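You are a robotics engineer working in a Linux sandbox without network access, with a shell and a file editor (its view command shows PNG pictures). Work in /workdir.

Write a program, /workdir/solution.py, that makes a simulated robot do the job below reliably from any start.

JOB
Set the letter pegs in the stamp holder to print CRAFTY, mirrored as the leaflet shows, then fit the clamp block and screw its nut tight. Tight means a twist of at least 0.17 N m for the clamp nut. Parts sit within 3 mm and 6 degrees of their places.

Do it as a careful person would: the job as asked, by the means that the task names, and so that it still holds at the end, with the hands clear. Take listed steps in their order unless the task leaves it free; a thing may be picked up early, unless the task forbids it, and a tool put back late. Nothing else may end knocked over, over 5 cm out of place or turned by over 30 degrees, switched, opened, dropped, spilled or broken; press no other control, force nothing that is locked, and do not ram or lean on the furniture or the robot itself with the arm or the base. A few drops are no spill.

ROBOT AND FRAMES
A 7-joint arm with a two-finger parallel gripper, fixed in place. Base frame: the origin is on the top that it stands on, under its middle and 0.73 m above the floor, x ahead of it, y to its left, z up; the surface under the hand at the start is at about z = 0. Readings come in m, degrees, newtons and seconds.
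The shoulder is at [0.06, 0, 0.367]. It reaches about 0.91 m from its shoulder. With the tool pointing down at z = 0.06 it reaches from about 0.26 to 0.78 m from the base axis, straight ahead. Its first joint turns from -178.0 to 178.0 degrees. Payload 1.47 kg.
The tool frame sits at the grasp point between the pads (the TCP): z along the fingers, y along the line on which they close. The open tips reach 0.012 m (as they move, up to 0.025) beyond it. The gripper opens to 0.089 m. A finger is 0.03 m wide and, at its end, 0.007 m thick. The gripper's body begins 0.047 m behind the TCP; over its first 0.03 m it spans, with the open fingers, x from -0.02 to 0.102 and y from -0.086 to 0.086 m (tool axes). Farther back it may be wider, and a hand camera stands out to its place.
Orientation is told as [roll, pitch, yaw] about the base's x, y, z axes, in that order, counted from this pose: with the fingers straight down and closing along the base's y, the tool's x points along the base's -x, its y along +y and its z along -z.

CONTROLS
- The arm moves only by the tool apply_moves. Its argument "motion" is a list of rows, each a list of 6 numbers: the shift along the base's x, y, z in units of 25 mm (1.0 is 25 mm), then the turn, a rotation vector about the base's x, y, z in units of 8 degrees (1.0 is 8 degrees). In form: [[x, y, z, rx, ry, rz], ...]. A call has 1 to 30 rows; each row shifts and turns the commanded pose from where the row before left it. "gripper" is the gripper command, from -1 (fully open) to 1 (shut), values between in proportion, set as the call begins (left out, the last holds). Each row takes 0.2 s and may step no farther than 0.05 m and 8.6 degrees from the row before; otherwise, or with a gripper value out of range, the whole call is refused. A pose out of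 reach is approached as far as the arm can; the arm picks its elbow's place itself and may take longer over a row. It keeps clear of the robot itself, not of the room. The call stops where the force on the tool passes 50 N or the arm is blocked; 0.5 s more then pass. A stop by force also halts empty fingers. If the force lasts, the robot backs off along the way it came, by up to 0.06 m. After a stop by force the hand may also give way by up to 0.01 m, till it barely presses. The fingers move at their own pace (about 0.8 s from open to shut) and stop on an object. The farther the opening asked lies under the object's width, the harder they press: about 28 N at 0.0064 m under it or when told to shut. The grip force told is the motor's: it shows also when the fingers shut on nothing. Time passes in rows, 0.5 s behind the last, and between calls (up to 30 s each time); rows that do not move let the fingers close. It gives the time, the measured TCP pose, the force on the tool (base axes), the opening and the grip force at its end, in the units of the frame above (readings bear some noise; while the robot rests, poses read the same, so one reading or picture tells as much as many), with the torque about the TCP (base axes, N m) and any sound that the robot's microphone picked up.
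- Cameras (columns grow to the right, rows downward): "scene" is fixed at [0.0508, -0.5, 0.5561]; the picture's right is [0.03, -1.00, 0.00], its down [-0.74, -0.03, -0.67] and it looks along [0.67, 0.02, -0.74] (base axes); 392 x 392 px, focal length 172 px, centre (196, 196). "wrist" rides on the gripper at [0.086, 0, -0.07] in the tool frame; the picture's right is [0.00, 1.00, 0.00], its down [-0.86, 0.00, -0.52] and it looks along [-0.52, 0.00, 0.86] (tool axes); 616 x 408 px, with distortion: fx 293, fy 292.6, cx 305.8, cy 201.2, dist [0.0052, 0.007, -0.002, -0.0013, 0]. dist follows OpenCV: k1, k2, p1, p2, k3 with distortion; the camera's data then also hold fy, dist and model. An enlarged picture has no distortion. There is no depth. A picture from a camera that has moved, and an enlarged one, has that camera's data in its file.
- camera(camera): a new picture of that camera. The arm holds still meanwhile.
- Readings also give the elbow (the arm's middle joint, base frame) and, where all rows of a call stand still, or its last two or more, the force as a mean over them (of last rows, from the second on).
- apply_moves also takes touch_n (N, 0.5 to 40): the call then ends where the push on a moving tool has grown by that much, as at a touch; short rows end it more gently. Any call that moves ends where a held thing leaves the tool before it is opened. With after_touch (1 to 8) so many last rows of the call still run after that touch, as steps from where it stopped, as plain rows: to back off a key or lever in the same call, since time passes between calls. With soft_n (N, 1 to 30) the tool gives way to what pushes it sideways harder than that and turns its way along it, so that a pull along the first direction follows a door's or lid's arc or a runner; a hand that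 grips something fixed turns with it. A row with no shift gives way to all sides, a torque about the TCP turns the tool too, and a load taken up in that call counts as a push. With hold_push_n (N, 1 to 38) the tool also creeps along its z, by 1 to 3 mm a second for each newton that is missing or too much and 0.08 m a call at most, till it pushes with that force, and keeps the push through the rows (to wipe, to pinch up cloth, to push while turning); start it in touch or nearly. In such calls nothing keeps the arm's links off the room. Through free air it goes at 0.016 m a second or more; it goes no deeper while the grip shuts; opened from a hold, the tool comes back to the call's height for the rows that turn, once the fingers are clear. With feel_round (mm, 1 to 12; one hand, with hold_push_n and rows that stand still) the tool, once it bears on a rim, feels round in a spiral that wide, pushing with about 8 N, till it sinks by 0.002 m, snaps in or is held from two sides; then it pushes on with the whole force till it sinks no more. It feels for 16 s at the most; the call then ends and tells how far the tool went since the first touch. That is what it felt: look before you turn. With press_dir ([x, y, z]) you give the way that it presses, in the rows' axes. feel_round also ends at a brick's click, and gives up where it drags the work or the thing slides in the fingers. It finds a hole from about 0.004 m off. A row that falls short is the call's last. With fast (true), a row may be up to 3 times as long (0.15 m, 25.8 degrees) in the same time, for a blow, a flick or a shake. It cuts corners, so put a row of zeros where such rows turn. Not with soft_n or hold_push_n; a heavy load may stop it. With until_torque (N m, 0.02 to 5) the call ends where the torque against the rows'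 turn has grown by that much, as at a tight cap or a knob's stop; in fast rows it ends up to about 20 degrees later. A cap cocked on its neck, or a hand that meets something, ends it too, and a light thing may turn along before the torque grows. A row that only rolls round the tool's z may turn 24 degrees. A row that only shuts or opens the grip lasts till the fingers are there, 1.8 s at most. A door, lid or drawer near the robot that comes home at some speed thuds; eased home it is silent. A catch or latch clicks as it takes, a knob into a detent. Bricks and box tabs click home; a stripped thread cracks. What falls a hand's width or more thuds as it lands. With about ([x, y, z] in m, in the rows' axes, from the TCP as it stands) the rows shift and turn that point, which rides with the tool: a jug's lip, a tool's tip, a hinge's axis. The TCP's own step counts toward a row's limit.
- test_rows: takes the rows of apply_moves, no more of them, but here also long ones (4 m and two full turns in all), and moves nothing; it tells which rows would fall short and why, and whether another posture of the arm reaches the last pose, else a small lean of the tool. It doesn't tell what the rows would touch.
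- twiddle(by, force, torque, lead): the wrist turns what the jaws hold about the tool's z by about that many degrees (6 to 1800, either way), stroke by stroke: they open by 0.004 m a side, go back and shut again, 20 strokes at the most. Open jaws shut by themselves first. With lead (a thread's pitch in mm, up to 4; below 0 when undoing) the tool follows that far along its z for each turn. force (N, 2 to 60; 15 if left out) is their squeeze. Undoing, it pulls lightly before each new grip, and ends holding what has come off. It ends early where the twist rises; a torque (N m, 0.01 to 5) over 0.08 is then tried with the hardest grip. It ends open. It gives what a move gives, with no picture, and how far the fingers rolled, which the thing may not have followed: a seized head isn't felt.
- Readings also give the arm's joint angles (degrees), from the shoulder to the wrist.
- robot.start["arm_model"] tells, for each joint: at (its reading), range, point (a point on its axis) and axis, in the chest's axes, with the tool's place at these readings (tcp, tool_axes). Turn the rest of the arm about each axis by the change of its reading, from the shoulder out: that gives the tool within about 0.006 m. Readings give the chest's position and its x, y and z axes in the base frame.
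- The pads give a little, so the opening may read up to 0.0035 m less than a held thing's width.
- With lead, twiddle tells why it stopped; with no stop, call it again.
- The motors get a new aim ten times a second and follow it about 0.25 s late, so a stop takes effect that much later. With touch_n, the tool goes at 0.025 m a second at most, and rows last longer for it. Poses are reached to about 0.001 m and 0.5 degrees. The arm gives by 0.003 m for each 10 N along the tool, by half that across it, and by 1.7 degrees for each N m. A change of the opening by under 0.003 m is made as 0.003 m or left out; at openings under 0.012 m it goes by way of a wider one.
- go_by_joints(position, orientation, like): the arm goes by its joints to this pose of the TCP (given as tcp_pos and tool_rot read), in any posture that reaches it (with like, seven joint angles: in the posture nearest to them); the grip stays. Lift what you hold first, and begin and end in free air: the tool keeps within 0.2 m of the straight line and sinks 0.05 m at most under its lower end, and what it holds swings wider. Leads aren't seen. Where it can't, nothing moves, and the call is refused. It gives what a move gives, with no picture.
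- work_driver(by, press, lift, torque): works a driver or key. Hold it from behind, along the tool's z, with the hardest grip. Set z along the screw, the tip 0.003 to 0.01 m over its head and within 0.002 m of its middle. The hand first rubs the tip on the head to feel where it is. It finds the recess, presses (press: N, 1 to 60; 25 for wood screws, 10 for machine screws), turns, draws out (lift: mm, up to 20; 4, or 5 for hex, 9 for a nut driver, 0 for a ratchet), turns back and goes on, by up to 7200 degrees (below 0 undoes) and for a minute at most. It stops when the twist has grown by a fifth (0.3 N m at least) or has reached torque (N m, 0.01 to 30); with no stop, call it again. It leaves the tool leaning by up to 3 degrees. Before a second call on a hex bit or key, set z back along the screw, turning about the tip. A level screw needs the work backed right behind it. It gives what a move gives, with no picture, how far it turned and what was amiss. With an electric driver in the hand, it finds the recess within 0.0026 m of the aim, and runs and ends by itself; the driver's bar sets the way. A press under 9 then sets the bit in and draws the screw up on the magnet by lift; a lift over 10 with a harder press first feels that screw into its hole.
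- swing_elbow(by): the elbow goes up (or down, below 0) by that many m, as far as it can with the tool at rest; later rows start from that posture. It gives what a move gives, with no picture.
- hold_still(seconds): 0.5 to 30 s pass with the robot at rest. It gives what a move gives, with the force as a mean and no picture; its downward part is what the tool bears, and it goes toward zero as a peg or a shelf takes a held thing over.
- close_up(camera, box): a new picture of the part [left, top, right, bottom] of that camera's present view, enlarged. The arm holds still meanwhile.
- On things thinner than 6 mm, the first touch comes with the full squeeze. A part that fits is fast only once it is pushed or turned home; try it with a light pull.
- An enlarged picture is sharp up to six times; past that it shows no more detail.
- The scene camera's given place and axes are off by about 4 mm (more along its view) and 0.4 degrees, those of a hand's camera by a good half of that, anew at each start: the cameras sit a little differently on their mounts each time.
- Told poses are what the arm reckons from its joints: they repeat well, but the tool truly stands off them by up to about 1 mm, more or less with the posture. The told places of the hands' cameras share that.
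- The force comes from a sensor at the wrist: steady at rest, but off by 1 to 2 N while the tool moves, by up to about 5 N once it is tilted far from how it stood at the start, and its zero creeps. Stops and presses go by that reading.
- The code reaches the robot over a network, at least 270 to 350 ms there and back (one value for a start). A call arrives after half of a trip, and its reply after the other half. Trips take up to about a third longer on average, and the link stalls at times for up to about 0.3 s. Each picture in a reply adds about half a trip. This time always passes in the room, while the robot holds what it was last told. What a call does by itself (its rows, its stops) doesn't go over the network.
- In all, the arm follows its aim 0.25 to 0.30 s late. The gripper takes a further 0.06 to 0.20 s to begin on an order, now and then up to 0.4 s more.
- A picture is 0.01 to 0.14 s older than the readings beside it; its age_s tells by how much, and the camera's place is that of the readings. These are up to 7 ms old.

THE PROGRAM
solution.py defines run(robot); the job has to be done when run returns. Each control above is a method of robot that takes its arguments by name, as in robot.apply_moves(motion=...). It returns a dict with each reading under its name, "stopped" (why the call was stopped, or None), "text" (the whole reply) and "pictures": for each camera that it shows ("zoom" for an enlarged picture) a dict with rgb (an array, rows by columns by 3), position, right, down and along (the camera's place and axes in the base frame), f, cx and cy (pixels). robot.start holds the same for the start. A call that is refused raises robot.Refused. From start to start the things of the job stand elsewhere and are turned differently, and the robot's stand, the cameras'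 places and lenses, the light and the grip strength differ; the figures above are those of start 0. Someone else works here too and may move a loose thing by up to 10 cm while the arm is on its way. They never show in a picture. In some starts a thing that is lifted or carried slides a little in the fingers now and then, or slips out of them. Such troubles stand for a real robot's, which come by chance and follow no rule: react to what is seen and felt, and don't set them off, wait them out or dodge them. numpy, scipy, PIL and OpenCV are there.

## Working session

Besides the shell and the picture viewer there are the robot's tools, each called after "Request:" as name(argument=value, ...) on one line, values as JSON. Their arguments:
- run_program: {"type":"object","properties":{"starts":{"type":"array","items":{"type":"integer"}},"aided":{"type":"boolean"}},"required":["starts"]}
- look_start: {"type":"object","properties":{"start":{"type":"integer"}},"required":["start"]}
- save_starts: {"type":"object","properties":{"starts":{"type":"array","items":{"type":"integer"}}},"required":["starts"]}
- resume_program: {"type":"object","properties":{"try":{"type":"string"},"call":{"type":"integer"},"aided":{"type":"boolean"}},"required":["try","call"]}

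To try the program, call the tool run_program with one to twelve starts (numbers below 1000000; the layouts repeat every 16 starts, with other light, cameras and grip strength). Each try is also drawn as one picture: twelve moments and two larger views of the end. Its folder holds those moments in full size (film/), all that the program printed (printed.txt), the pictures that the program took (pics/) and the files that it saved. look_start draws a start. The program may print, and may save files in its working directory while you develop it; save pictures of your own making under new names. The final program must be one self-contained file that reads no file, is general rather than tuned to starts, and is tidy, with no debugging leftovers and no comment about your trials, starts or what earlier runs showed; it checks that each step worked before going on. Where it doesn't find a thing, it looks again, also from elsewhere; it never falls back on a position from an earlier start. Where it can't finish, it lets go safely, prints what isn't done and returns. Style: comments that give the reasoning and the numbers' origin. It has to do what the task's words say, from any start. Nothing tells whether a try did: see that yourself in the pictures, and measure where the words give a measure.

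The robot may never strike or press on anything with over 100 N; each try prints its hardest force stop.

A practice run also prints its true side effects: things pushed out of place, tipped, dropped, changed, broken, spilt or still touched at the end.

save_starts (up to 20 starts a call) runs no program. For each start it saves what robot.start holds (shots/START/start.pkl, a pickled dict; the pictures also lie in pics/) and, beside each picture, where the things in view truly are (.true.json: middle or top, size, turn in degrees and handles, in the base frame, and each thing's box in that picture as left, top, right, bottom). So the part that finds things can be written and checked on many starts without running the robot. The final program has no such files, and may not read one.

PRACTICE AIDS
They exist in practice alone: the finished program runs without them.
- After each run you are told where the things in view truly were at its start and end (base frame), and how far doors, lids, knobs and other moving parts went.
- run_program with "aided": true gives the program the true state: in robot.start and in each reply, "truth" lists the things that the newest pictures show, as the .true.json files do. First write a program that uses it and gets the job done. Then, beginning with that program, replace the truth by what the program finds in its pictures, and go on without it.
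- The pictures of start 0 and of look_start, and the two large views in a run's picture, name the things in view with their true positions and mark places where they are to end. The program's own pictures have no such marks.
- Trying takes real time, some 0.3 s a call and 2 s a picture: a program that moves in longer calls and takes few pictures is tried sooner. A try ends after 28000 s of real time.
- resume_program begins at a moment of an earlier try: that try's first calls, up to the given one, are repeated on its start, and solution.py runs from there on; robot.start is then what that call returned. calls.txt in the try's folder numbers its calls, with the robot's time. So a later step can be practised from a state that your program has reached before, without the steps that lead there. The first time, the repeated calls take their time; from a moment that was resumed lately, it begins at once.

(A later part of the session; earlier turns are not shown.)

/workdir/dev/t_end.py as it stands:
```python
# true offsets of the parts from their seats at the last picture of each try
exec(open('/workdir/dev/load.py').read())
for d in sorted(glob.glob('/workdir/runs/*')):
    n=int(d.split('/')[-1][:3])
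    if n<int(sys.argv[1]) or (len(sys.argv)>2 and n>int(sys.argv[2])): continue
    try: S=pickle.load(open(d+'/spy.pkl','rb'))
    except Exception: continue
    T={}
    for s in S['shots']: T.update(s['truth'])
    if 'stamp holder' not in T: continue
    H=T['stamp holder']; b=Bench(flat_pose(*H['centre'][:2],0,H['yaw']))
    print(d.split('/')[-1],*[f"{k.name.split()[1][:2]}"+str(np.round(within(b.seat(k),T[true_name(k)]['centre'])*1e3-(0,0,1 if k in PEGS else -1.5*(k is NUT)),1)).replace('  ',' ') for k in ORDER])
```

```bash
cd /workdir; cat src/10_geometry.py src/20_pictures.py src/25_bench.py
```

```text
import itertools

import cv2
import numpy as np
from scipy.optimize import least_squares
from scipy.spatial.transform import Rotation

# ---------------------------------------------------------------- geometry
# Poses are 4 x 4 matrices, lengths are in m and angles in degrees.

EX, EY, UP = np.eye(3)
FINGERS_DOWN = np.diag([-1.0, 1.0, -1.0])   # the tool's axes at tool_rot = 0


def pose(position=(0, 0, 0), axes=None):
    result = np.eye(4)
    result[:3, 3] = position
    if axes is not None:
        result[:3, :3] = axes
    return result


def turn(axis, degrees):
    return Rotation.from_rotvec(np.multiply(axis, degrees), degrees=True).as_matrix()


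def flat_pose(x, y, z, yaw):
    return pose((x, y, z), turn(UP, yaw))


def shifted(frame, shift):
    return pose(shift) @ frame


def carry(frame, points):
    """Points given in a frame, told in that frame's parent."""
    return np.asarray(points, float) @ frame[:3, :3].T + frame[:3, 3]


def within(frame, points):
    """Points of the parent, told in the frame."""
    return (np.asarray(points, float) - frame[:3, 3]) @ frame[:3, :3]


def unit(vector):
    return vector / np.maximum(np.linalg.norm(vector, axis=-1, keepdims=True), 1e-12)


def wrap(degrees):
    return (degrees + 180) % 360 - 180


def heading(vector):
    return np.degrees(np.arctan2(vector[..., 1], vector[..., 0]))


def angle(a, b):
    return np.degrees(np.arccos(np.clip(np.sum(unit(a) * unit(b), -1), -1, 1)))


def swing(a, b):
    """The shortest rotation that takes direction a to direction b."""
    return turn(unit(np.cross(a, b + 1e-9 * np.array([1, 2, 3]))), angle(a, b))


def turn_between(a, b):
    return Rotation.from_matrix(b[:3, :3] @ a[:3, :3].T).as_rotvec(degrees=True)


def gap(a, b):
    return np.linalg.norm(a[:3, 3] - b[:3, 3])


def slab(x, y, z):
    """A box, as its pose and half sizes, from its ranges along the three axes."""
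    ranges = np.array([x, y, z], float)
    return pose(ranges.mean(1)), np.abs(ranges[:, 1] - ranges[:, 0]) / 2


def moved(frame, boxes):
    return [(frame @ box, half) for box, half in boxes]


def box_distance(frame, half, points):
    outside = np.abs(within(frame, points)) - half
    return np.linalg.norm(np.maximum(outside, 0), axis=-1) + np.minimum(outside.max(-1), 0)


class Trouble(Exception):
    """A step did not work; whoever asked for it looks again and decides."""


class Hopeless(Exception):
    """Trying again would not help."""


# ---------------------------------------------------------------- pictures

def ramp(value, low, high):
    return np.clip((value - low) / (high - low), 0, 1)


class Picture:
    """A picture without distortion. Blinds are boxes that hide what is behind."""

    def __init__(self, data, mount=np.eye(4), gains=1.0, blinds=()):
        self.rgb = cv2.GaussianBlur(np.float32(data["rgb"] * gains), (0, 0), 0.7)
        self.told = pose(data["position"], np.transpose([data["right"], data["down"], data["along"]]))
        self.camera = self.told @ mount
        self.focal = data["f"]
        self.centre = np.array([data["cx"], data["cy"]]) - 0.5     # as array indices
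        self.blinds = list(blinds)

    @property
    def eye(self):
        return self.camera[:3, 3]

    def pixels(self, points, camera=None):
        local = within(self.camera if camera is None else camera, points)
        return self.centre + self.focal * local[..., :2] / np.maximum(local[..., 2:], 1e-4)

    def pixel_size(self, point):
        return within(self.camera, point)[..., 2] / self.focal

    def on_level(self, pixels, height):
        flat = (np.asarray(pixels) - self.centre) / self.focal
        rays = np.concatenate([flat, np.ones_like(flat[..., :1])], -1) @ self.camera[:3, :3].T
        return self.eye + rays * (height - self.eye[2]) / np.minimum(rays[..., 2:], -1e-3)

    def shows(self, points, blinds=()):
        pixels = self.pixels(points)
        inside = ((pixels > 2) & (pixels < np.array(self.rgb.shape[1::-1]) - 3)).all(-1)
        return inside & ~hidden(self.eye, points, [*self.blinds, *blinds])


def hidden(eye, points, boxes):
    result = np.zeros(np.shape(points)[:-1], bool)
    for frame, half in boxes:
        start = within(frame, eye)
        way = within(frame, points) - start + 1e-12
        first, last = (-half - start) / way, (half - start) / way
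        enters, leaves = np.minimum(first, last).max(-1), np.maximum(first, last).min(-1)
        result |= (enters < leaves) & (leaves > 0) & (enters < 0.997)
    return result


def sample(image, pixels):
    rows = np.float32(pixels).reshape(-1, pixels.shape[-2], 2)
    values = cv2.remap(image, rows, None, cv2.INTER_LINEAR, borderMode=cv2.BORDER_REPLICATE)
    return values.reshape(pixels.shape[:-1] + image.shape[2:])


class Edges:
    """Points along the edges of a solid, each with the edge's direction and the
    normals of the two faces that meet there. A round face has no edges of its
    own: its lines count only where they form the outline. Sided edges are known
    to have the redder side on their left, seen from above."""

    def __init__(self, lines, spacing, sided=False):
        self.sided, rows = sided, []
        for start, end, left, right, is_round in lines:
            start, way = np.array(start, float), np.subtract(end, start)
            count = max(1, round(np.linalg.norm(way) / spacing))
            rows += [[*(start + way * (k + 0.5) / count), *unit(way), *left, *right, is_round]
                     for k in range(count)]
        rows = np.array(rows)
        self.points, self.ways, self.left, self.right = np.split(rows[:, :12], 4, 1)
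        self.is_round = rows[:, 12] > 0

    def seen_from(self, eye):
        """Which points are in sight, and which of these lie on the outline."""
        view = unit(eye[..., None, :] - self.points)
        left, right = np.sum(view * self.left, -1), np.sum(view * self.right, -1)
        outline = left * right < 0
        # Next to a face seen almost edge-on, an inner edge merges with the outline.
        return outline | ((np.minimum(left, right) > 0.12) & ~self.is_round), outline

    def in_picture(self, picture, frame):
        """The points' pixels, and the direction across the edge at each."""
        pixels = picture.pixels(carry(frame, self.points))
        along = unit(picture.pixels(carry(frame, self.points + 1e-4 * self.ways)) - pixels)
        return pixels, along[..., ::-1] * (1, -1)


def prism(section, low, high):
    """The edge lines of an upright prism; the section runs anticlockwise."""
    lines, count = [], len(section)
    corners = np.c_[section, np.zeros(count)]
    normals = unit(np.cross(np.roll(corners, -1, 0) - corners, UP))
    for k in range(count):
        a, b = corners[k], corners[(k + 1) % count]
        lines += [(a + high * UP, b + high * UP, normals[k], UP, False),
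                  (a + low * UP, b + low * UP, normals[k], -UP, False),
                  (a + low * UP, a + high * UP, normals[k], normals[k - 1], count > 4)]
    return lines


def rectangle(half_x, half_y, x=0.0, y=0.0):
    return np.array([(-1, -1), (1, -1), (1, 1), (-1, 1)]) * (half_x, half_y) + (x, y)


def circle(radius, x=0.0, count=24):
    angles = np.arange(count) * 2 * np.pi / count
    return np.c_[x + radius * np.cos(angles), radius * np.sin(angles)]


def nearest_edges(picture, pixels, across, reach, sided):
    """For each point, the offset (pixels) to a change of colour nearby, and how
    clear that is, from 0 to 1. The points first vote for a common shift, so that
    they don't settle on different ones of several parallel edges."""
    steps = int(3 * reach) + 3
    offsets = np.arange(-steps, steps + 1) / 2
    colours = sample(picture.rgb, pixels[:, None] + offsets[:, None] * across[:, None])
    change = np.gradient(colours, axis=1) * 2
    slope = np.linalg.norm(change, axis=-1) * (change[..., 0] > 0 if sided else 1)
    contrast = slope / (colours.mean(-1) + 25)
    rows = np.arange(len(pixels))

    shifts = np.stack(np.meshgrid(*[np.linspace(-reach, reach, 31)] * 2), -1).reshape(-1, 2)
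    expected = shifts[np.linalg.norm(shifts, axis=1) <= reach] @ across.T
    votes = np.minimum(contrast, 0.2)[rows, np.round(2 * expected).astype(int) + steps].sum(1)
    expected = expected[votes.argmax()]

    worth = np.sqrt(contrast) * np.exp(-((offsets - expected[:, None]) / max(reach / 2, 1.5)) ** 2)
    worth = worth[:, 1:-1] * (slope[:, 1:-1] >= slope[:, :-2]) * (slope[:, 1:-1] > slope[:, 2:])
    best = worth.argmax(1) + 1
    before, at, after = (slope[rows, best + k] for k in (-1, 0, 1))
    fine = np.clip((after - before) / np.maximum(2 * at - before - after, 1e-6) / 4, -0.25, 0.25)
    return offsets[best] + fine, ramp(contrast[rows, best], 0.04, 0.14) * (worth.max(1) > 0)


def fit_edges(edges, pictures, model, spreads, reaches, blinds=(), usable=True):
    """Changes a model's numbers, from zero, till its edges lie on the pictures'.

    model(numbers) gives the solid's pose and the correction of the cameras;
    spreads tell how far each number is expected to be off; reaches (m) tell how
    far each round looks. Gives the numbers and the share of edges confirmed."""
    spreads, numbers = np.array(spreads, float), np.zeros(len(spreads))
    for reach in reaches:
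        frame, correction = model(numbers)
        pairs = []
        for picture in pictures:
            picture.camera, kept = picture.camera @ correction, picture.camera
            seen = usable & edges.seen_from(within(frame, picture.eye))[0] & picture.shows(
                carry(frame, edges.points), moved(frame, blinds))
            if seen.any():
                pixels, across = (each[seen] for each in edges.in_picture(picture, frame))
                size = picture.pixel_size(frame[:3, 3])
                offset, clear = nearest_edges(picture, pixels, across, max(reach / size, 1.5), edges.sided)
                pairs.append((picture, edges.points[seen], pixels + offset[:, None] * across,
                              across, clear, max(reach / size / 4, 0.5)))
            picture.camera = kept
        if not pairs:
            return numbers, 0.0

        def misses(numbers):
            frame, correction = model(numbers)
            return np.concatenate([
                np.sum((p.pixels(carry(frame, points), p.camera @ correction) - found) * across, 1) / noise
                for p, points, found, across, _, noise in pairs])

        clear = np.concatenate([pair[4] for pair in pairs])
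        for _ in range(3):
            miss = misses(numbers)
            slopes = np.transpose([(misses(numbers + step) - miss) * 100 for step in np.diag(spreads) / 100])
            # Stray points lose their say; neighbouring points err alike, so four count as one.
            weight = clear / (1 + miss ** 2) / 4
            numbers = numbers - spreads * np.linalg.solve(
                slopes.T @ (slopes * weight[:, None]) + np.eye(len(numbers)),
                slopes.T @ (miss * weight) + numbers / spreads)
    return numbers, np.mean(clear * (np.abs(misses(numbers)) < 2))
# ---------------------------------------------------------------- the mat and the holder
# Their frame has its origin on the table under the middle of both, x toward the
# holder's open end and y toward the leaflet. Sizes were measured in pictures.

MAT_HALF, MAT_TOP = np.array([0.3, 0.13]), 0.006
FLOOR, RAIL_TOP, STUD_TOP, STUD_X = 0.028, 0.040, 0.059, 0.060
LEAFLET_HALF = 0.21
MAT_COLOUR = np.array([0.69, 1.0, 0.98])        # in light that leaves the table grey


def top_lines(corners, height):
    return [((*a, height), (*b, height), UP, UP, False) for a, b in zip(corners, corners[1:])]


def beyond_mat(mat, points):
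    """How far points lie outside the mat."""
    return (np.abs(within(mat, points)[..., :2]) - MAT_HALF).max(-1)


# The holder's clearest edges are those of its brass frame and of the pale cleats round it.
FRAME_LINES = (top_lines([(0.08, 0.0117), (0.08, 0.0147), (-0.08, 0.0147), (-0.08, -0.0147),
                          (0.08, -0.0147), (0.08, -0.0117)], RAIL_TOP)
               + top_lines([(-0.076, -0.009), (-0.076, 0.009)], RAIL_TOP))
CLEAT_LINES = [line for half, x in ((0.00965, -0.08035), (0.0063, 0), (0.00965, 0.08035))
               for line in top_lines(rectangle(half, 0.0263, x)[[0, 1, 2, 3, 0]], 0.014)]
MAT_EDGES = Edges(top_lines([-MAT_HALF, *rectangle(*MAT_HALF)[::-1]], MAT_TOP), 0.01, sided=True)
FRAME_EDGES = Edges(FRAME_LINES, 0.002, sided=True)
HOLDER_EDGES = Edges(FRAME_LINES + CLEAT_LINES, 0.002, sided=True)
HOLDER_BOXES = [slab((-0.082, 0.082), (-0.018, 0.018), (0, FLOOR)),
                slab((-0.08, 0.08), (0.0104, 0.0147), (FLOOR, RAIL_TOP)),
                slab((-0.08, 0.08), (-0.0147, -0.0104), (FLOOR, RAIL_TOP)),
                slab((-0.08, -0.076), (-0.0104, 0.0104), (FLOOR, RAIL_TOP))]


def mat_likeness(rgb):
    """1 for the mat's blue-green, 0 for the warm colours of the room."""
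    red, green, blue = np.log(np.moveaxis(rgb, -1, 0) + 5)
    return ramp(green - red, 0.08, 0.18) * ramp(green - blue, -0.15, -0.05)


def search_mat(pictures, step=0.008):
    """The place where a mat-sized patch of the table is greenest against its
    border, and the share of that patch which is seen to be green."""
    axis = np.arange(-1.0, 1.0, step)
    grid = np.stack([*np.meshgrid(axis, axis), np.full((len(axis),) * 2, MAT_TOP)], -1)
    green = np.float32(np.max([p.shows(grid) * mat_likeness(sample(p.rgb, p.pixels(grid)))
                               for p in pictures], 0))
    size, found = np.round(MAT_HALF / step).astype(int) * 2 + 1, []
    for yaw in range(0, 180, 2):
        turned = sample(green, (carry(flat_pose(0, 0, 0, yaw), grid)[..., :2] - axis[0]) / step)
        inside, wider = (cv2.boxFilter(turned, -1, tuple(map(int, each)), normalize=False)
                         for each in (size, size + 8))
        score = cv2.GaussianBlur(2 * inside - wider, (0, 0), 1)
        best = np.unravel_index(score.argmax(), score.shape)
        found.append((score[best] / size.prod(), yaw, grid[best] * (1, 1, 0)))
    share, yaw, place = max(found, key=lambda each: each[0])
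    # The leaflet faces the robot from beyond the mat.
    return flat_pose(0, 0, 0, yaw) @ flat_pose(*place, 180 * (place[1] < 0)), share


def white_balance(pictures, mat):
    """Gains that take the camera's colour cast out, judged by the mat."""
    grid = np.stack(np.meshgrid(np.linspace(-0.28, 0.28, 30), np.linspace(-0.11, 0.11, 12), MAT_TOP), -1)
    points = carry(mat, grid.reshape(-1, 3))
    colours = np.vstack([sample(p.rgb, p.pixels(points))[p.shows(points)] for p in pictures])
    return MAT_COLOUR / np.median(colours / (colours[:, 1:2] + 1), axis=0)


def fit_mat(pictures, mat):
    def model(numbers):
        return mat @ flat_pose(numbers[0], numbers[1], 0, numbers[2]), np.eye(4)

    numbers, share = fit_edges(MAT_EDGES, pictures, model, (0.02, 0.02, 3), (0.02, 0.012, 0.008, 0.004))
    return model(numbers)[0], share


def fit_holder(pictures, holder):
    """The holder's pose and the error of the camera's mount, which views from
    different sides tell apart. The mount's spreads are the data sheet's."""
    def model(numbers):
        return holder @ flat_pose(*numbers[:4]), pose(numbers[4:7], turn(numbers[7:], 1))

    spreads = (0.005, 0.005, 0.001, 1, 0.002, 0.002, 0.004, 0.25, 0.25, 0.25)
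    reaches = (0.012, 0.006, 0.003, 0.0015, 0.001, 0.0007)
    numbers, share = fit_edges(HOLDER_EDGES, pictures, model, spreads, reaches, HOLDER_BOXES)
    return *model(numbers), share


def follow_holder(picture, holder):
    """The holder as one picture shows it: it has a little play between its
    cleats, and the arm's errors change with its posture."""
    def model(numbers):
        return holder @ flat_pose(numbers[0], numbers[1], 0, numbers[2]), np.eye(4)

    numbers, share = fit_edges(FRAME_EDGES, [picture], model, (0.001, 0.001, 0.3),
                               (0.002, 0.001, 0.0007), HOLDER_BOXES)
    return model(numbers)[0] if share > 0.5 else holder


def find_leaflet(pictures, mat):
    """The pose of the leaflet's foot: the first long, straight edge beyond the mat."""
    along, away = np.arange(-0.36, 0.36, 0.004), np.arange(0.142, 0.26, 0.001)
    grid = np.stack([*np.meshgrid(along, away), np.zeros((len(away), len(along)))], -1)
    contrast = np.zeros(grid.shape[:2], np.float32)
    for picture in pictures:
        points = carry(mat, grid)
        light = np.log(sample(picture.rgb, picture.pixels(points)).mean(-1) + 20)
        contrast = np.maximum(contrast, ramp(np.abs(np.gradient(light, axis=0)), 0.01, 0.04) * picture.shows(points))
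    found = []
    for yaw in np.arange(-10, 10.1, 0.5):
        rows = np.arange(len(away))[:, None] + along * np.tan(np.radians(yaw)) / 0.001
        straight = sample(np.float32(contrast), np.stack(np.broadcast_arrays(np.arange(len(along)), rows), -1))
        share = cv2.blur(straight, (int(2 * LEAFLET_HALF / 0.004), 1), borderType=cv2.BORDER_CONSTANT)
        for row in np.flatnonzero(share.max(1) > 0.6)[:1]:
            column = share[row:row + 3].max(0).argmax()
            found.append((share[row:row + 3].max() - 20 * away[row], yaw, along[column], away[row]))
    if not found:
        return None
    _, yaw, x, y = max(found)
    return mat @ flat_pose(0, y, 0, yaw) @ pose((x, 0, 0))
```

Request:
run_program(starts=[6,7,8,9,10,13,14,31], aided=true)

```text
start 6: the program ran to its end; ended at 541 s after 224 calls; force stops 0; side effects: none; picture: runs/025_start6/film.png
truly, at the start (base frame, m): red letter peg middle [0.48, -0.653, 0.018], turned 167.0 degrees; white letter peg middle [0.355, -0.134, 0.024], turned -129.0 degrees; orange letter peg middle [0.428, -0.401, 0.024], turned 34.0 degrees; blue letter peg middle [0.393, -0.241, 0.024], turned 51.0 degrees; yellow letter peg middle [0.261, -0.32, 0.024], turned 39.0 degrees; green letter peg middle [0.411, -0.46, 0.024], turned -151.0 degrees; clamp block middle [0.342, -0.194, 0.016], turned -122.0 degrees; clamp nut middle [0.206, -0.345, 0.012], turned 10.0 degrees; stamp leaflet middle [0.593, -0.353, 0.133], turned -90.0 degrees; purple letter peg middle [0.4, -0.125, 0.024], turned 0.0 degrees; stamp holder middle [0.33, -0.355, 0.033], turned -90.0 degrees; stamp project board middle [0.33, -0.355, 0.007], turned -90.0 degrees; pink letter peg middle [0.26, -0.495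, 0.024], turned -90.0 degrees
truly, at the end (base frame, m): red letter peg middle [0.33, -0.286, 0.046], turned -90.0 degrees; white letter peg middle [0.33, -0.302, 0.046], turned -90.0 degrees; orange letter peg middle [0.33, -0.318, 0.046], turned -91.0 degrees; blue letter peg middle [0.33, -0.334, 0.046], turned -90.0 degrees; yellow letter peg middle [0.33, -0.35, 0.046], turned -90.0 degrees; green letter peg middle [0.33, -0.366, 0.046], turned -90.0 degrees; clamp block middle [0.33, -0.402, 0.038], turned -90.0 degrees; clamp nut middle [0.33, -0.414, 0.054], turned 125.0 degrees; stamp holder middle [0.33, -0.354, 0.033], turned -90.0 degrees; stamp project board middle [0.33, -0.355, 0.007], turned -90.0 degrees; pink letter peg middle [0.26, -0.495, 0.024], turned -90.0 degrees; purple letter peg middle [0.4, -0.125, 0.024], turned 0.0 degrees; stamp leaflet middle [0.593, -0.353, 0.133], turned -90.0 degrees
The stamp is set and its nut is tight.
t 540 cpu 18 calls 224

start 7: the program ran to its end; ended at 954 s after 375 calls; force stops 0; side effects: none; picture: runs/025_start7/film.png
truly, at the start (base frame, m): red letter peg middle [0.373, 0.293, 0.024], turned 69.0 degrees; orange letter peg middle [0.562, 0.445, 0.018], turned 20.0 degrees; yellow letter peg middle [0.443, 0.205, 0.024], turned -110.0 degrees; green letter peg middle [0.359, 0.394, 0.024], turned 109.0 degrees; clamp block middle [0.384, 0.183, 0.014], turned 113.0 degrees; clamp nut middle [0.203, 0.464, 0.01], turned -170.0 degrees; pink letter peg middle [0.345, 0.26, 0.024], turned 0.0 degrees
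truly, at the end (base frame, m): red letter peg middle [0.137, 0.329, 0.046], turned 0.0 degrees; white letter peg middle [0.153, 0.329, 0.046], turned 0.0 degrees; orange letter peg middle [0.169, 0.329, 0.046], turned 0.0 degrees; blue letter peg middle [0.185, 0.329, 0.046], turned 0.0 degrees; yellow letter peg middle [0.201, 0.329, 0.046], turned 0.0 degrees; green letter peg middle [0.217, 0.329, 0.046], turned 0.0 degrees; clamp block middle [0.252, 0.33, 0.038], turned 0.0 degrees; clamp nut middle [0.265, 0.329, 0.054], turned -77.0 degrees; stamp holder middle [0.205, 0.33, 0.033], turned 0.0 degrees; stamp project board middle [0.205, 0.33, 0.007], turned 0.0 degrees; pink letter peg middle [0.345, 0.26, 0.024], turned 0.0 degrees; purple letter peg middle [-0.025, 0.4, 0.024], turned 90.0 degrees; stamp leaflet middle [0.213, 0.602, 0.133], turned 2.0 degrees
Setback: the way was cut short (stopped in row 7: the held thing left the tool; the commanded pose is now the measured one).
While freeing the hand: peg F is not in the fingers.
Setback: peg F does not go down between the rails.
The stamp is set and its nut is tight.
t 954 cpu 53 calls 375

start 8: the program ran to its end; ended at 603 s after 237 calls; force stops 0; side effects: none; picture: runs/025_start8/film.png
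truly, at the start (base frame, m): red letter peg middle [0.106, -0.57, 0.018], turned 41.0 degrees; white letter peg middle [0.289, -0.08, 0.024], turned -32.0 degrees; orange letter peg middle [0.18, -0.357, 0.024], turned -4.0 degrees; blue letter peg middle [0.408, -0.343, 0.024], turned -117.0 degrees; yellow letter peg middle [0.348, -0.412, 0.024], turned 34.0 degrees; green letter peg middle [0.13, -0.315, 0.008], turned -46.0 degrees; clamp block middle [0.305, -0.18, 0.016], turned 105.0 degrees; clamp nut middle [0.279, -0.664, 0.006], turned 23.0 degrees; pink letter peg middle [0.21, -0.445, 0.024], turned -90.0 degrees; stamp holder middle [0.28, -0.305, 0.033], turned -90.0 degrees; stamp project board middle [0.28, -0.305, 0.007], turned -90.0 degrees
truly, at the end (base frame, m): red letter peg middle [0.28, -0.237, 0.046], turned -90.0 degrees; white letter peg middle [0.28, -0.253, 0.046], turned -90.0 degrees; orange letter peg middle [0.28, -0.269, 0.046], turned -91.0 degrees; blue letter peg middle [0.28, -0.285, 0.046], turned -91.0 degrees; yellow letter peg middle [0.28, -0.301, 0.046], turned -90.0 degrees; green letter peg middle [0.279, -0.317, 0.046], turned -91.0 degrees; clamp block middle [0.279, -0.352, 0.038], turned -90.0 degrees; clamp nut middle [0.28, -0.365, 0.054], turned 130.0 degrees; stamp holder middle [0.28, -0.305, 0.033], turned -90.0 degrees; stamp project board middle [0.28, -0.305, 0.007], turned -90.0 degrees; pink letter peg middle [0.21, -0.445, 0.024], turned -90.0 degrees; stamp leaflet middle [0.55, -0.232, 0.133], turned -92.0 degrees; purple letter peg middle [0.35, -0.075, 0.024], turned 0.0 degrees; sample on an easel middle [0.56, -0.677, 0.119], turned -102.0 degrees
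The stamp is set and its nut is tight.
t 602 cpu 19 calls 237

start 9: the program ran to its end; ended at 615 s after 259 calls; force stops 0; side effects: none; picture: runs/025_start9/film.png
truly, at the start (base frame, m): red letter peg middle [0.458, -0.545, 0.024], turned 78.0 degrees; white letter peg middle [0.422, -0.33, 0.024], turned 35.0 degrees; orange letter peg middle [0.21, -0.572, 0.024], turned 61.0 degrees; blue letter peg middle [0.427, -0.391, 0.024], turned -4.0 degrees; yellow letter peg middle [0.444, -0.272, 0.024], turned 99.0 degrees; green letter peg middle [0.283, -0.15, 0.024], turned 160.0 degrees; clamp block middle [0.438, -0.196, 0.016], turned -25.0 degrees; clamp nut middle [0.337, -0.481, 0.012], turned 53.0 degrees; pink letter peg middle [0.26, -0.445, 0.024], turned -90.0 degrees; stamp holder middle [0.33, -0.305, 0.033], turned -90.0 degrees; stamp project board middle [0.33, -0.305, 0.007], turned -90.0 degrees
truly, at the end (base frame, m): red letter peg middle [0.33, -0.236, 0.046], turned -90.0 degrees; white letter peg middle [0.33, -0.252, 0.046], turned -90.0 degrees; orange letter peg middle [0.33, -0.268, 0.046], turned -90.0 degrees; blue letter peg middle [0.33, -0.284, 0.046], turned -90.0 degrees; yellow letter peg middle [0.33, -0.3, 0.046], turned -90.0 degrees; green letter peg middle [0.331, -0.316, 0.046], turned -90.0 degrees; clamp block middle [0.331, -0.351, 0.038], turned -90.0 degrees; clamp nut middle [0.33, -0.365, 0.054], turned -20.0 degrees; stamp holder middle [0.33, -0.305, 0.033], turned -90.0 degrees; stamp project board middle [0.33, -0.305, 0.007], turned -90.0 degrees; pink letter peg middle [0.26, -0.445, 0.024], turned -90.0 degrees; purple letter peg middle [0.4, -0.075, 0.024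], turned 0.0 degrees; stamp leaflet middle [0.586, -0.305, 0.133], turned -91.0 degrees
Setback: clamp nut is not in the fingers.
The stamp is set and its nut is tight.
t 614 cpu 21 calls 259

start 10: the program ran to its end; ended at 534 s after 211 calls; force stops 0; side effects: none; picture: runs/025_start10/film.png
truly, at the start (base frame, m): red letter peg middle [0.382, -0.244, 0.024], turned 116.0 degrees; white letter peg middle [0.441, -0.325, 0.024], turned 63.0 degrees; purple letter peg middle [0.4, -0.075, 0.024], turned 0.0 degrees; stamp leaflet middle [0.618, -0.232, 0.133], turned -89.0 degrees; stamp holder middle [0.33, -0.305, 0.033], turned -90.0 degrees; stamp project board middle [0.33, -0.305, 0.007], turned -90.0 degrees
truly, at the end (base frame, m): red letter peg middle [0.329, -0.236, 0.046], turned -90.0 degrees; white letter peg middle [0.329, -0.252, 0.046], turned -90.0 degrees; orange letter peg middle [0.329, -0.268, 0.046], turned -90.0 degrees; blue letter peg middle [0.33, -0.284, 0.046], turned -90.0 degrees; yellow letter peg middle [0.33, -0.3, 0.046], turned -90.0 degrees; green letter peg middle [0.33, -0.316, 0.046], turned -90.0 degrees; clamp block middle [0.33, -0.351, 0.038], turned -90.0 degrees; clamp nut middle [0.33, -0.364, 0.054], turned -61.0 degrees; stamp holder middle [0.33, -0.304, 0.033], turned -90.0 degrees; stamp project board middle [0.33, -0.305, 0.007], turned -90.0 degrees; pink letter peg middle [0.26, -0.445, 0.024], turned -90.0 degrees; purple letter peg middle [0.4, -0.075, 0.024], turned 0.0 degrees; stamp leaflet middle [0.618, -0.232, 0.133], turned -89.0 degrees
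The stamp is set and its nut is tight.
t 534 cpu 15 calls 211

start 13: the program ran to its end; ended at 655 s after 283 calls; force stops 0; side effects: none; picture: runs/025_start13/film.png
truly, at the start (base frame, m): blue letter peg middle [0.338, -0.243, 0.024], turned -144.0 degrees; yellow letter peg middle [0.506, -0.388, 0.024], turned -102.0 degrees; green letter peg middle [0.462, -0.229, 0.024], turned 133.0 degrees; clamp block middle [0.521, -0.162, 0.01], turned 27.0 degrees; stamp holder middle [0.395, -0.33, 0.033], turned -180.0 degrees
truly, at the end (base frame, m): red letter peg middle [0.462, -0.329, 0.046], turned 180.0 degrees; white letter peg middle [0.446, -0.33, 0.046], turned 180.0 degrees; orange letter peg middle [0.431, -0.33, 0.046], turned 180.0 degrees; blue letter peg middle [0.415, -0.33, 0.046], turned 180.0 degrees; yellow letter peg middle [0.399, -0.33, 0.046], turned 180.0 degrees; green letter peg middle [0.383, -0.33, 0.046], turned 180.0 degrees; clamp block middle [0.348, -0.33, 0.038], turned 180.0 degrees; clamp nut middle [0.334, -0.33, 0.054], turned 46.0 degrees; stamp holder middle [0.394, -0.33, 0.033], turned 180.0 degrees; stamp project board middle [0.395, -0.33, 0.007], turned 180.0 degrees; pink letter peg middle [0.255, -0.26, 0.024], turned 180.0 degrees; purple letter peg middle [0.625, -0.4, 0.024], turned -90.0 degrees; stamp leaflet middle [0.418, -0.605, 0.133], turned -179.0 degrees
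Setback: clamp block is not in the fingers.
The stamp is set and its nut is tight.
t 655 cpu 24 calls 283

start 14: the program ran to its end; ended at 649 s after 267 calls; force stops 0; side effects: none; picture: runs/025_start14/film.png
truly, at the start (base frame, m): red letter peg middle [0.672, 0.373, 0.018], turned -36.0 degrees; white letter peg middle [0.122, 0.428, 0.024], turned -115.0 degrees; orange letter peg middle [0.405, 0.391, 0.024], turned 159.0 degrees; blue letter peg middle [-0.025, 0.274, 0.008], turned -160.0 degrees; yellow letter peg middle [0.333, 0.43, 0.024], turned 112.0 degrees; green letter peg middle [0.301, 0.231, 0.024], turned -35.0 degrees; clamp block middle [0.543, 0.267, 0.016], turned 96.0 degrees; clamp nut middle [0.341, 0.486, 0.006], turned 82.0 degrees; stamp leaflet middle [0.252, 0.613, 0.133], turned 0.0 degrees; purple letter peg middle [0.075, 0.4, 0.024], turned 90.0 degrees; stamp holder middle [0.305, 0.33, 0.033], turned 0.0 degrees; stamp project board middle [0.305, 0.33, 0.007], turned 0.0 degrees; pink letter peg middle [0.445, 0.26, 0.024], turned 0.0 degrees
truly, at the end (base frame, m): red letter peg middle [0.237, 0.329, 0.046], turned 0.0 degrees; white letter peg middle [0.252, 0.329, 0.046], turned 0.0 degrees; orange letter peg middle [0.268, 0.329, 0.046], turned 0.0 degrees; blue letter peg middle [0.284, 0.329, 0.046], turned 0.0 degrees; yellow letter peg middle [0.3, 0.329, 0.046], turned 0.0 degrees; green letter peg middle [0.316, 0.329, 0.046], turned 0.0 degrees; clamp block middle [0.351, 0.33, 0.038], turned 0.0 degrees; clamp nut middle [0.365, 0.33, 0.054], turned -167.0 degrees; stamp holder middle [0.305, 0.329, 0.033], turned 0.0 degrees; stamp project board middle [0.305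, 0.33, 0.007], turned 0.0 degrees; pink letter peg middle [0.445, 0.26, 0.024], turned 0.0 degrees; purple letter peg middle [0.075, 0.4, 0.024], turned 90.0 degrees; stamp leaflet middle [0.252, 0.613, 0.133], turned 0.0 degrees
The stamp is set and its nut is tight.
t 649 cpu 22 calls 267

start 31: the program ran to its end; ended at 661 s after 280 calls; force stops 0; side effects: none; picture: runs/025_start31/film.png
truly, at the start (base frame, m): red letter peg middle [0.437, -0.545, 0.018], turned -95.0 degrees; white letter peg middle [0.322, -0.195, 0.024], turned 41.0 degrees; orange letter peg middle [0.215, -0.193, 0.024], turned 11.0 degrees; blue letter peg middle [0.232, -0.05, 0.024], turned 101.0 degrees; yellow letter peg middle [0.125, -0.281, 0.018], turned 131.0 degrees; green letter peg middle [0.386, -0.349, 0.024], turned -144.0 degrees; clamp block middle [0.176, -0.446, 0.016], turned -91.0 degrees; clamp nut middle [0.235, -0.674, 0.006], turned -171.0 degrees; pink letter peg middle [0.21, -0.445, 0.024], turned -90.0 degrees; stamp holder middle [0.28, -0.305, 0.033], turned -90.0 degrees; stamp project board middle [0.28, -0.305, 0.007], turned -90.0 degrees; stamp leaflet middle [0.562, -0.296, 0.133], turned -89.0 degrees; sample on an easel middle [0.56, -0.677, 0.119], turned -102.0 degrees; purple letter peg middle [0.35, -0.075, 0.024], turned 0.0 degrees
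truly, at the end (base frame, m): red letter peg middle [0.279, -0.237, 0.046], turned -90.0 degrees; white letter peg middle [0.279, -0.252, 0.046], turned -90.0 degrees; orange letter peg middle [0.279, -0.268, 0.046], turned -90.0 degrees; blue letter peg middle [0.279, -0.284, 0.046], turned -90.0 degrees; yellow letter peg middle [0.279, -0.3, 0.046], turned -90.0 degrees; green letter peg middle [0.279, -0.316, 0.046], turned -90.0 degrees; clamp block middle [0.279, -0.352, 0.038], turned -90.0 degrees; clamp nut middle [0.28, -0.365, 0.054], turned -56.0 degrees; stamp holder middle [0.28, -0.305, 0.033], turned -90.0 degrees; stamp project board middle [0.28, -0.305, 0.007], turned -90.0 degrees; pink letter peg middle [0.21, -0.445, 0.024], turned -90.0 degrees; purple letter peg middle [0.35, -0.075, 0.024], turned 0.0 degrees; stamp leaflet middle [0.562, -0.296, 0.133], turned -89.0 degrees
Setback: the way was cut short (stopped in row 11: the held thing left the tool; the commanded pose is now the measured one).
While freeing the hand: peg A is not in the fingers.
The stamp is set and its nut is tight.
t 661 cpu 25 calls 280
```

```bash
cd /workdir; python dev/rep.py 25; python dev/t_end.py 25
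```

```text
025_start10 533.8 s: 
025_start13 654.6 s: #39 Y turni 16 p0; #101 F turni 16 p20; #108 SLID F 3,0; #199 !! clamp block is not in the fingers; #202 search clamp block; #231 feel_for_stud; #256 nut ~ held 0.71
025_start14 648.6 s: #34 Y turni 16 p10; #115 A turni 36 p0; #122 A ~ held 0.71; #140 A turni 20 p20
025_start31 660.8 s: #37 Y turni 16 p0; #107 A turni 20 p20; #114 A ~ held 0.65; #129 !! the way was cut short (stopped in row 11: the held thing ; #131 search peg A; #211 block turni 50 p0
025_start6 540.4 s: #37 Y turni 20 p30
025_start7 953.5 s: #31 make_out clamp block; #40 make_out clamp nut; #111 !! the way was cut short (stopped in row 7: the held thing l; #113 search peg F; #133 F turni 20 p20; #159 !! peg F does not go down between the rails; #302 feel_for_stud; #321 nut turni 25 p0; #344 SLID nut 0,4
025_start8 602.4 s: #147 C turni 20 p20; #154 SLID C 3,-1
025_start9 614.4 s: #203 !! clamp nut is not in the fingers; #205 search clamp nut
025_start10 Y[-0. -1. 0.] T[-0. -1. 0.] F[-0. -1. 0.] A[0. 0. 0.] R[0. 0. 0.] C[0. 0. 0.] bl[0. 0. 0.] nu[ 0. 0. -0.]
025_start13 Y[ 0. -1. 0.] T[0. 0. 0.] F[-1. -0. 0.] A[-1. -0. 0.] R[-1. -0. 0.] C[-1. -0. 0.] bl[-1. -0. 0.] nu[ 0. 0. -0.]
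025_start14 Y[0. 0. 0.] T[-1. 0. 0.] F[-1. 0. 0.] A[-1. 0. 0.] R[-1. 0. 0.] C[-1. 0. 0.] bl[-1. 1. 0.] nu[ 0. 1. -0.]
025_start31 Y[-0. -1. 0.] T[-1. -1. 0.] F[-1. -1. 0.] A[-1. -1. 0.] R[-1. -1. 0.] C[-1. -1. 0.] bl[-0. -1. 0.] nu[ 0. 0. -0.]
025_start6 Y[0. 0. 0.] T[0. 0. 0.] F[ 0. -0. 0.] A[ 0. -0. 0.] R[0. 0. 0.] C[0. 0. 0.] bl[ 1. -0. 0.] nu[ 0. 0. -0.]
025_start7 Y[ 0. -1. 0.] T[ 0. -1. 0.] F[ 0. -1. 0.] A[ 0. -1. 0.] R[ 0. -1. 0.] C[ 0. -1. 0.] bl[0. 0. 0.] nu[ 0. -1. -0.]
025_start8 Y[0. 0. 0.] T[0. 0. 0.] F[0. 0. 0.] A[0. 0. 0.] R[0. 0. 0.] C[-0. -1. 0.] bl[-0. -1. 0.] nu[ 0. 0. -0.]
025_start9 Y[-1. 0. 0.] T[-1. 0. 0.] F[-1. 0. 0.] A[-1. 0. 0.] R[-1. 0. 0.] C[-1. 1. 0.] bl[-1. 1. 0.] nu[ 0. 0. -0.]
```

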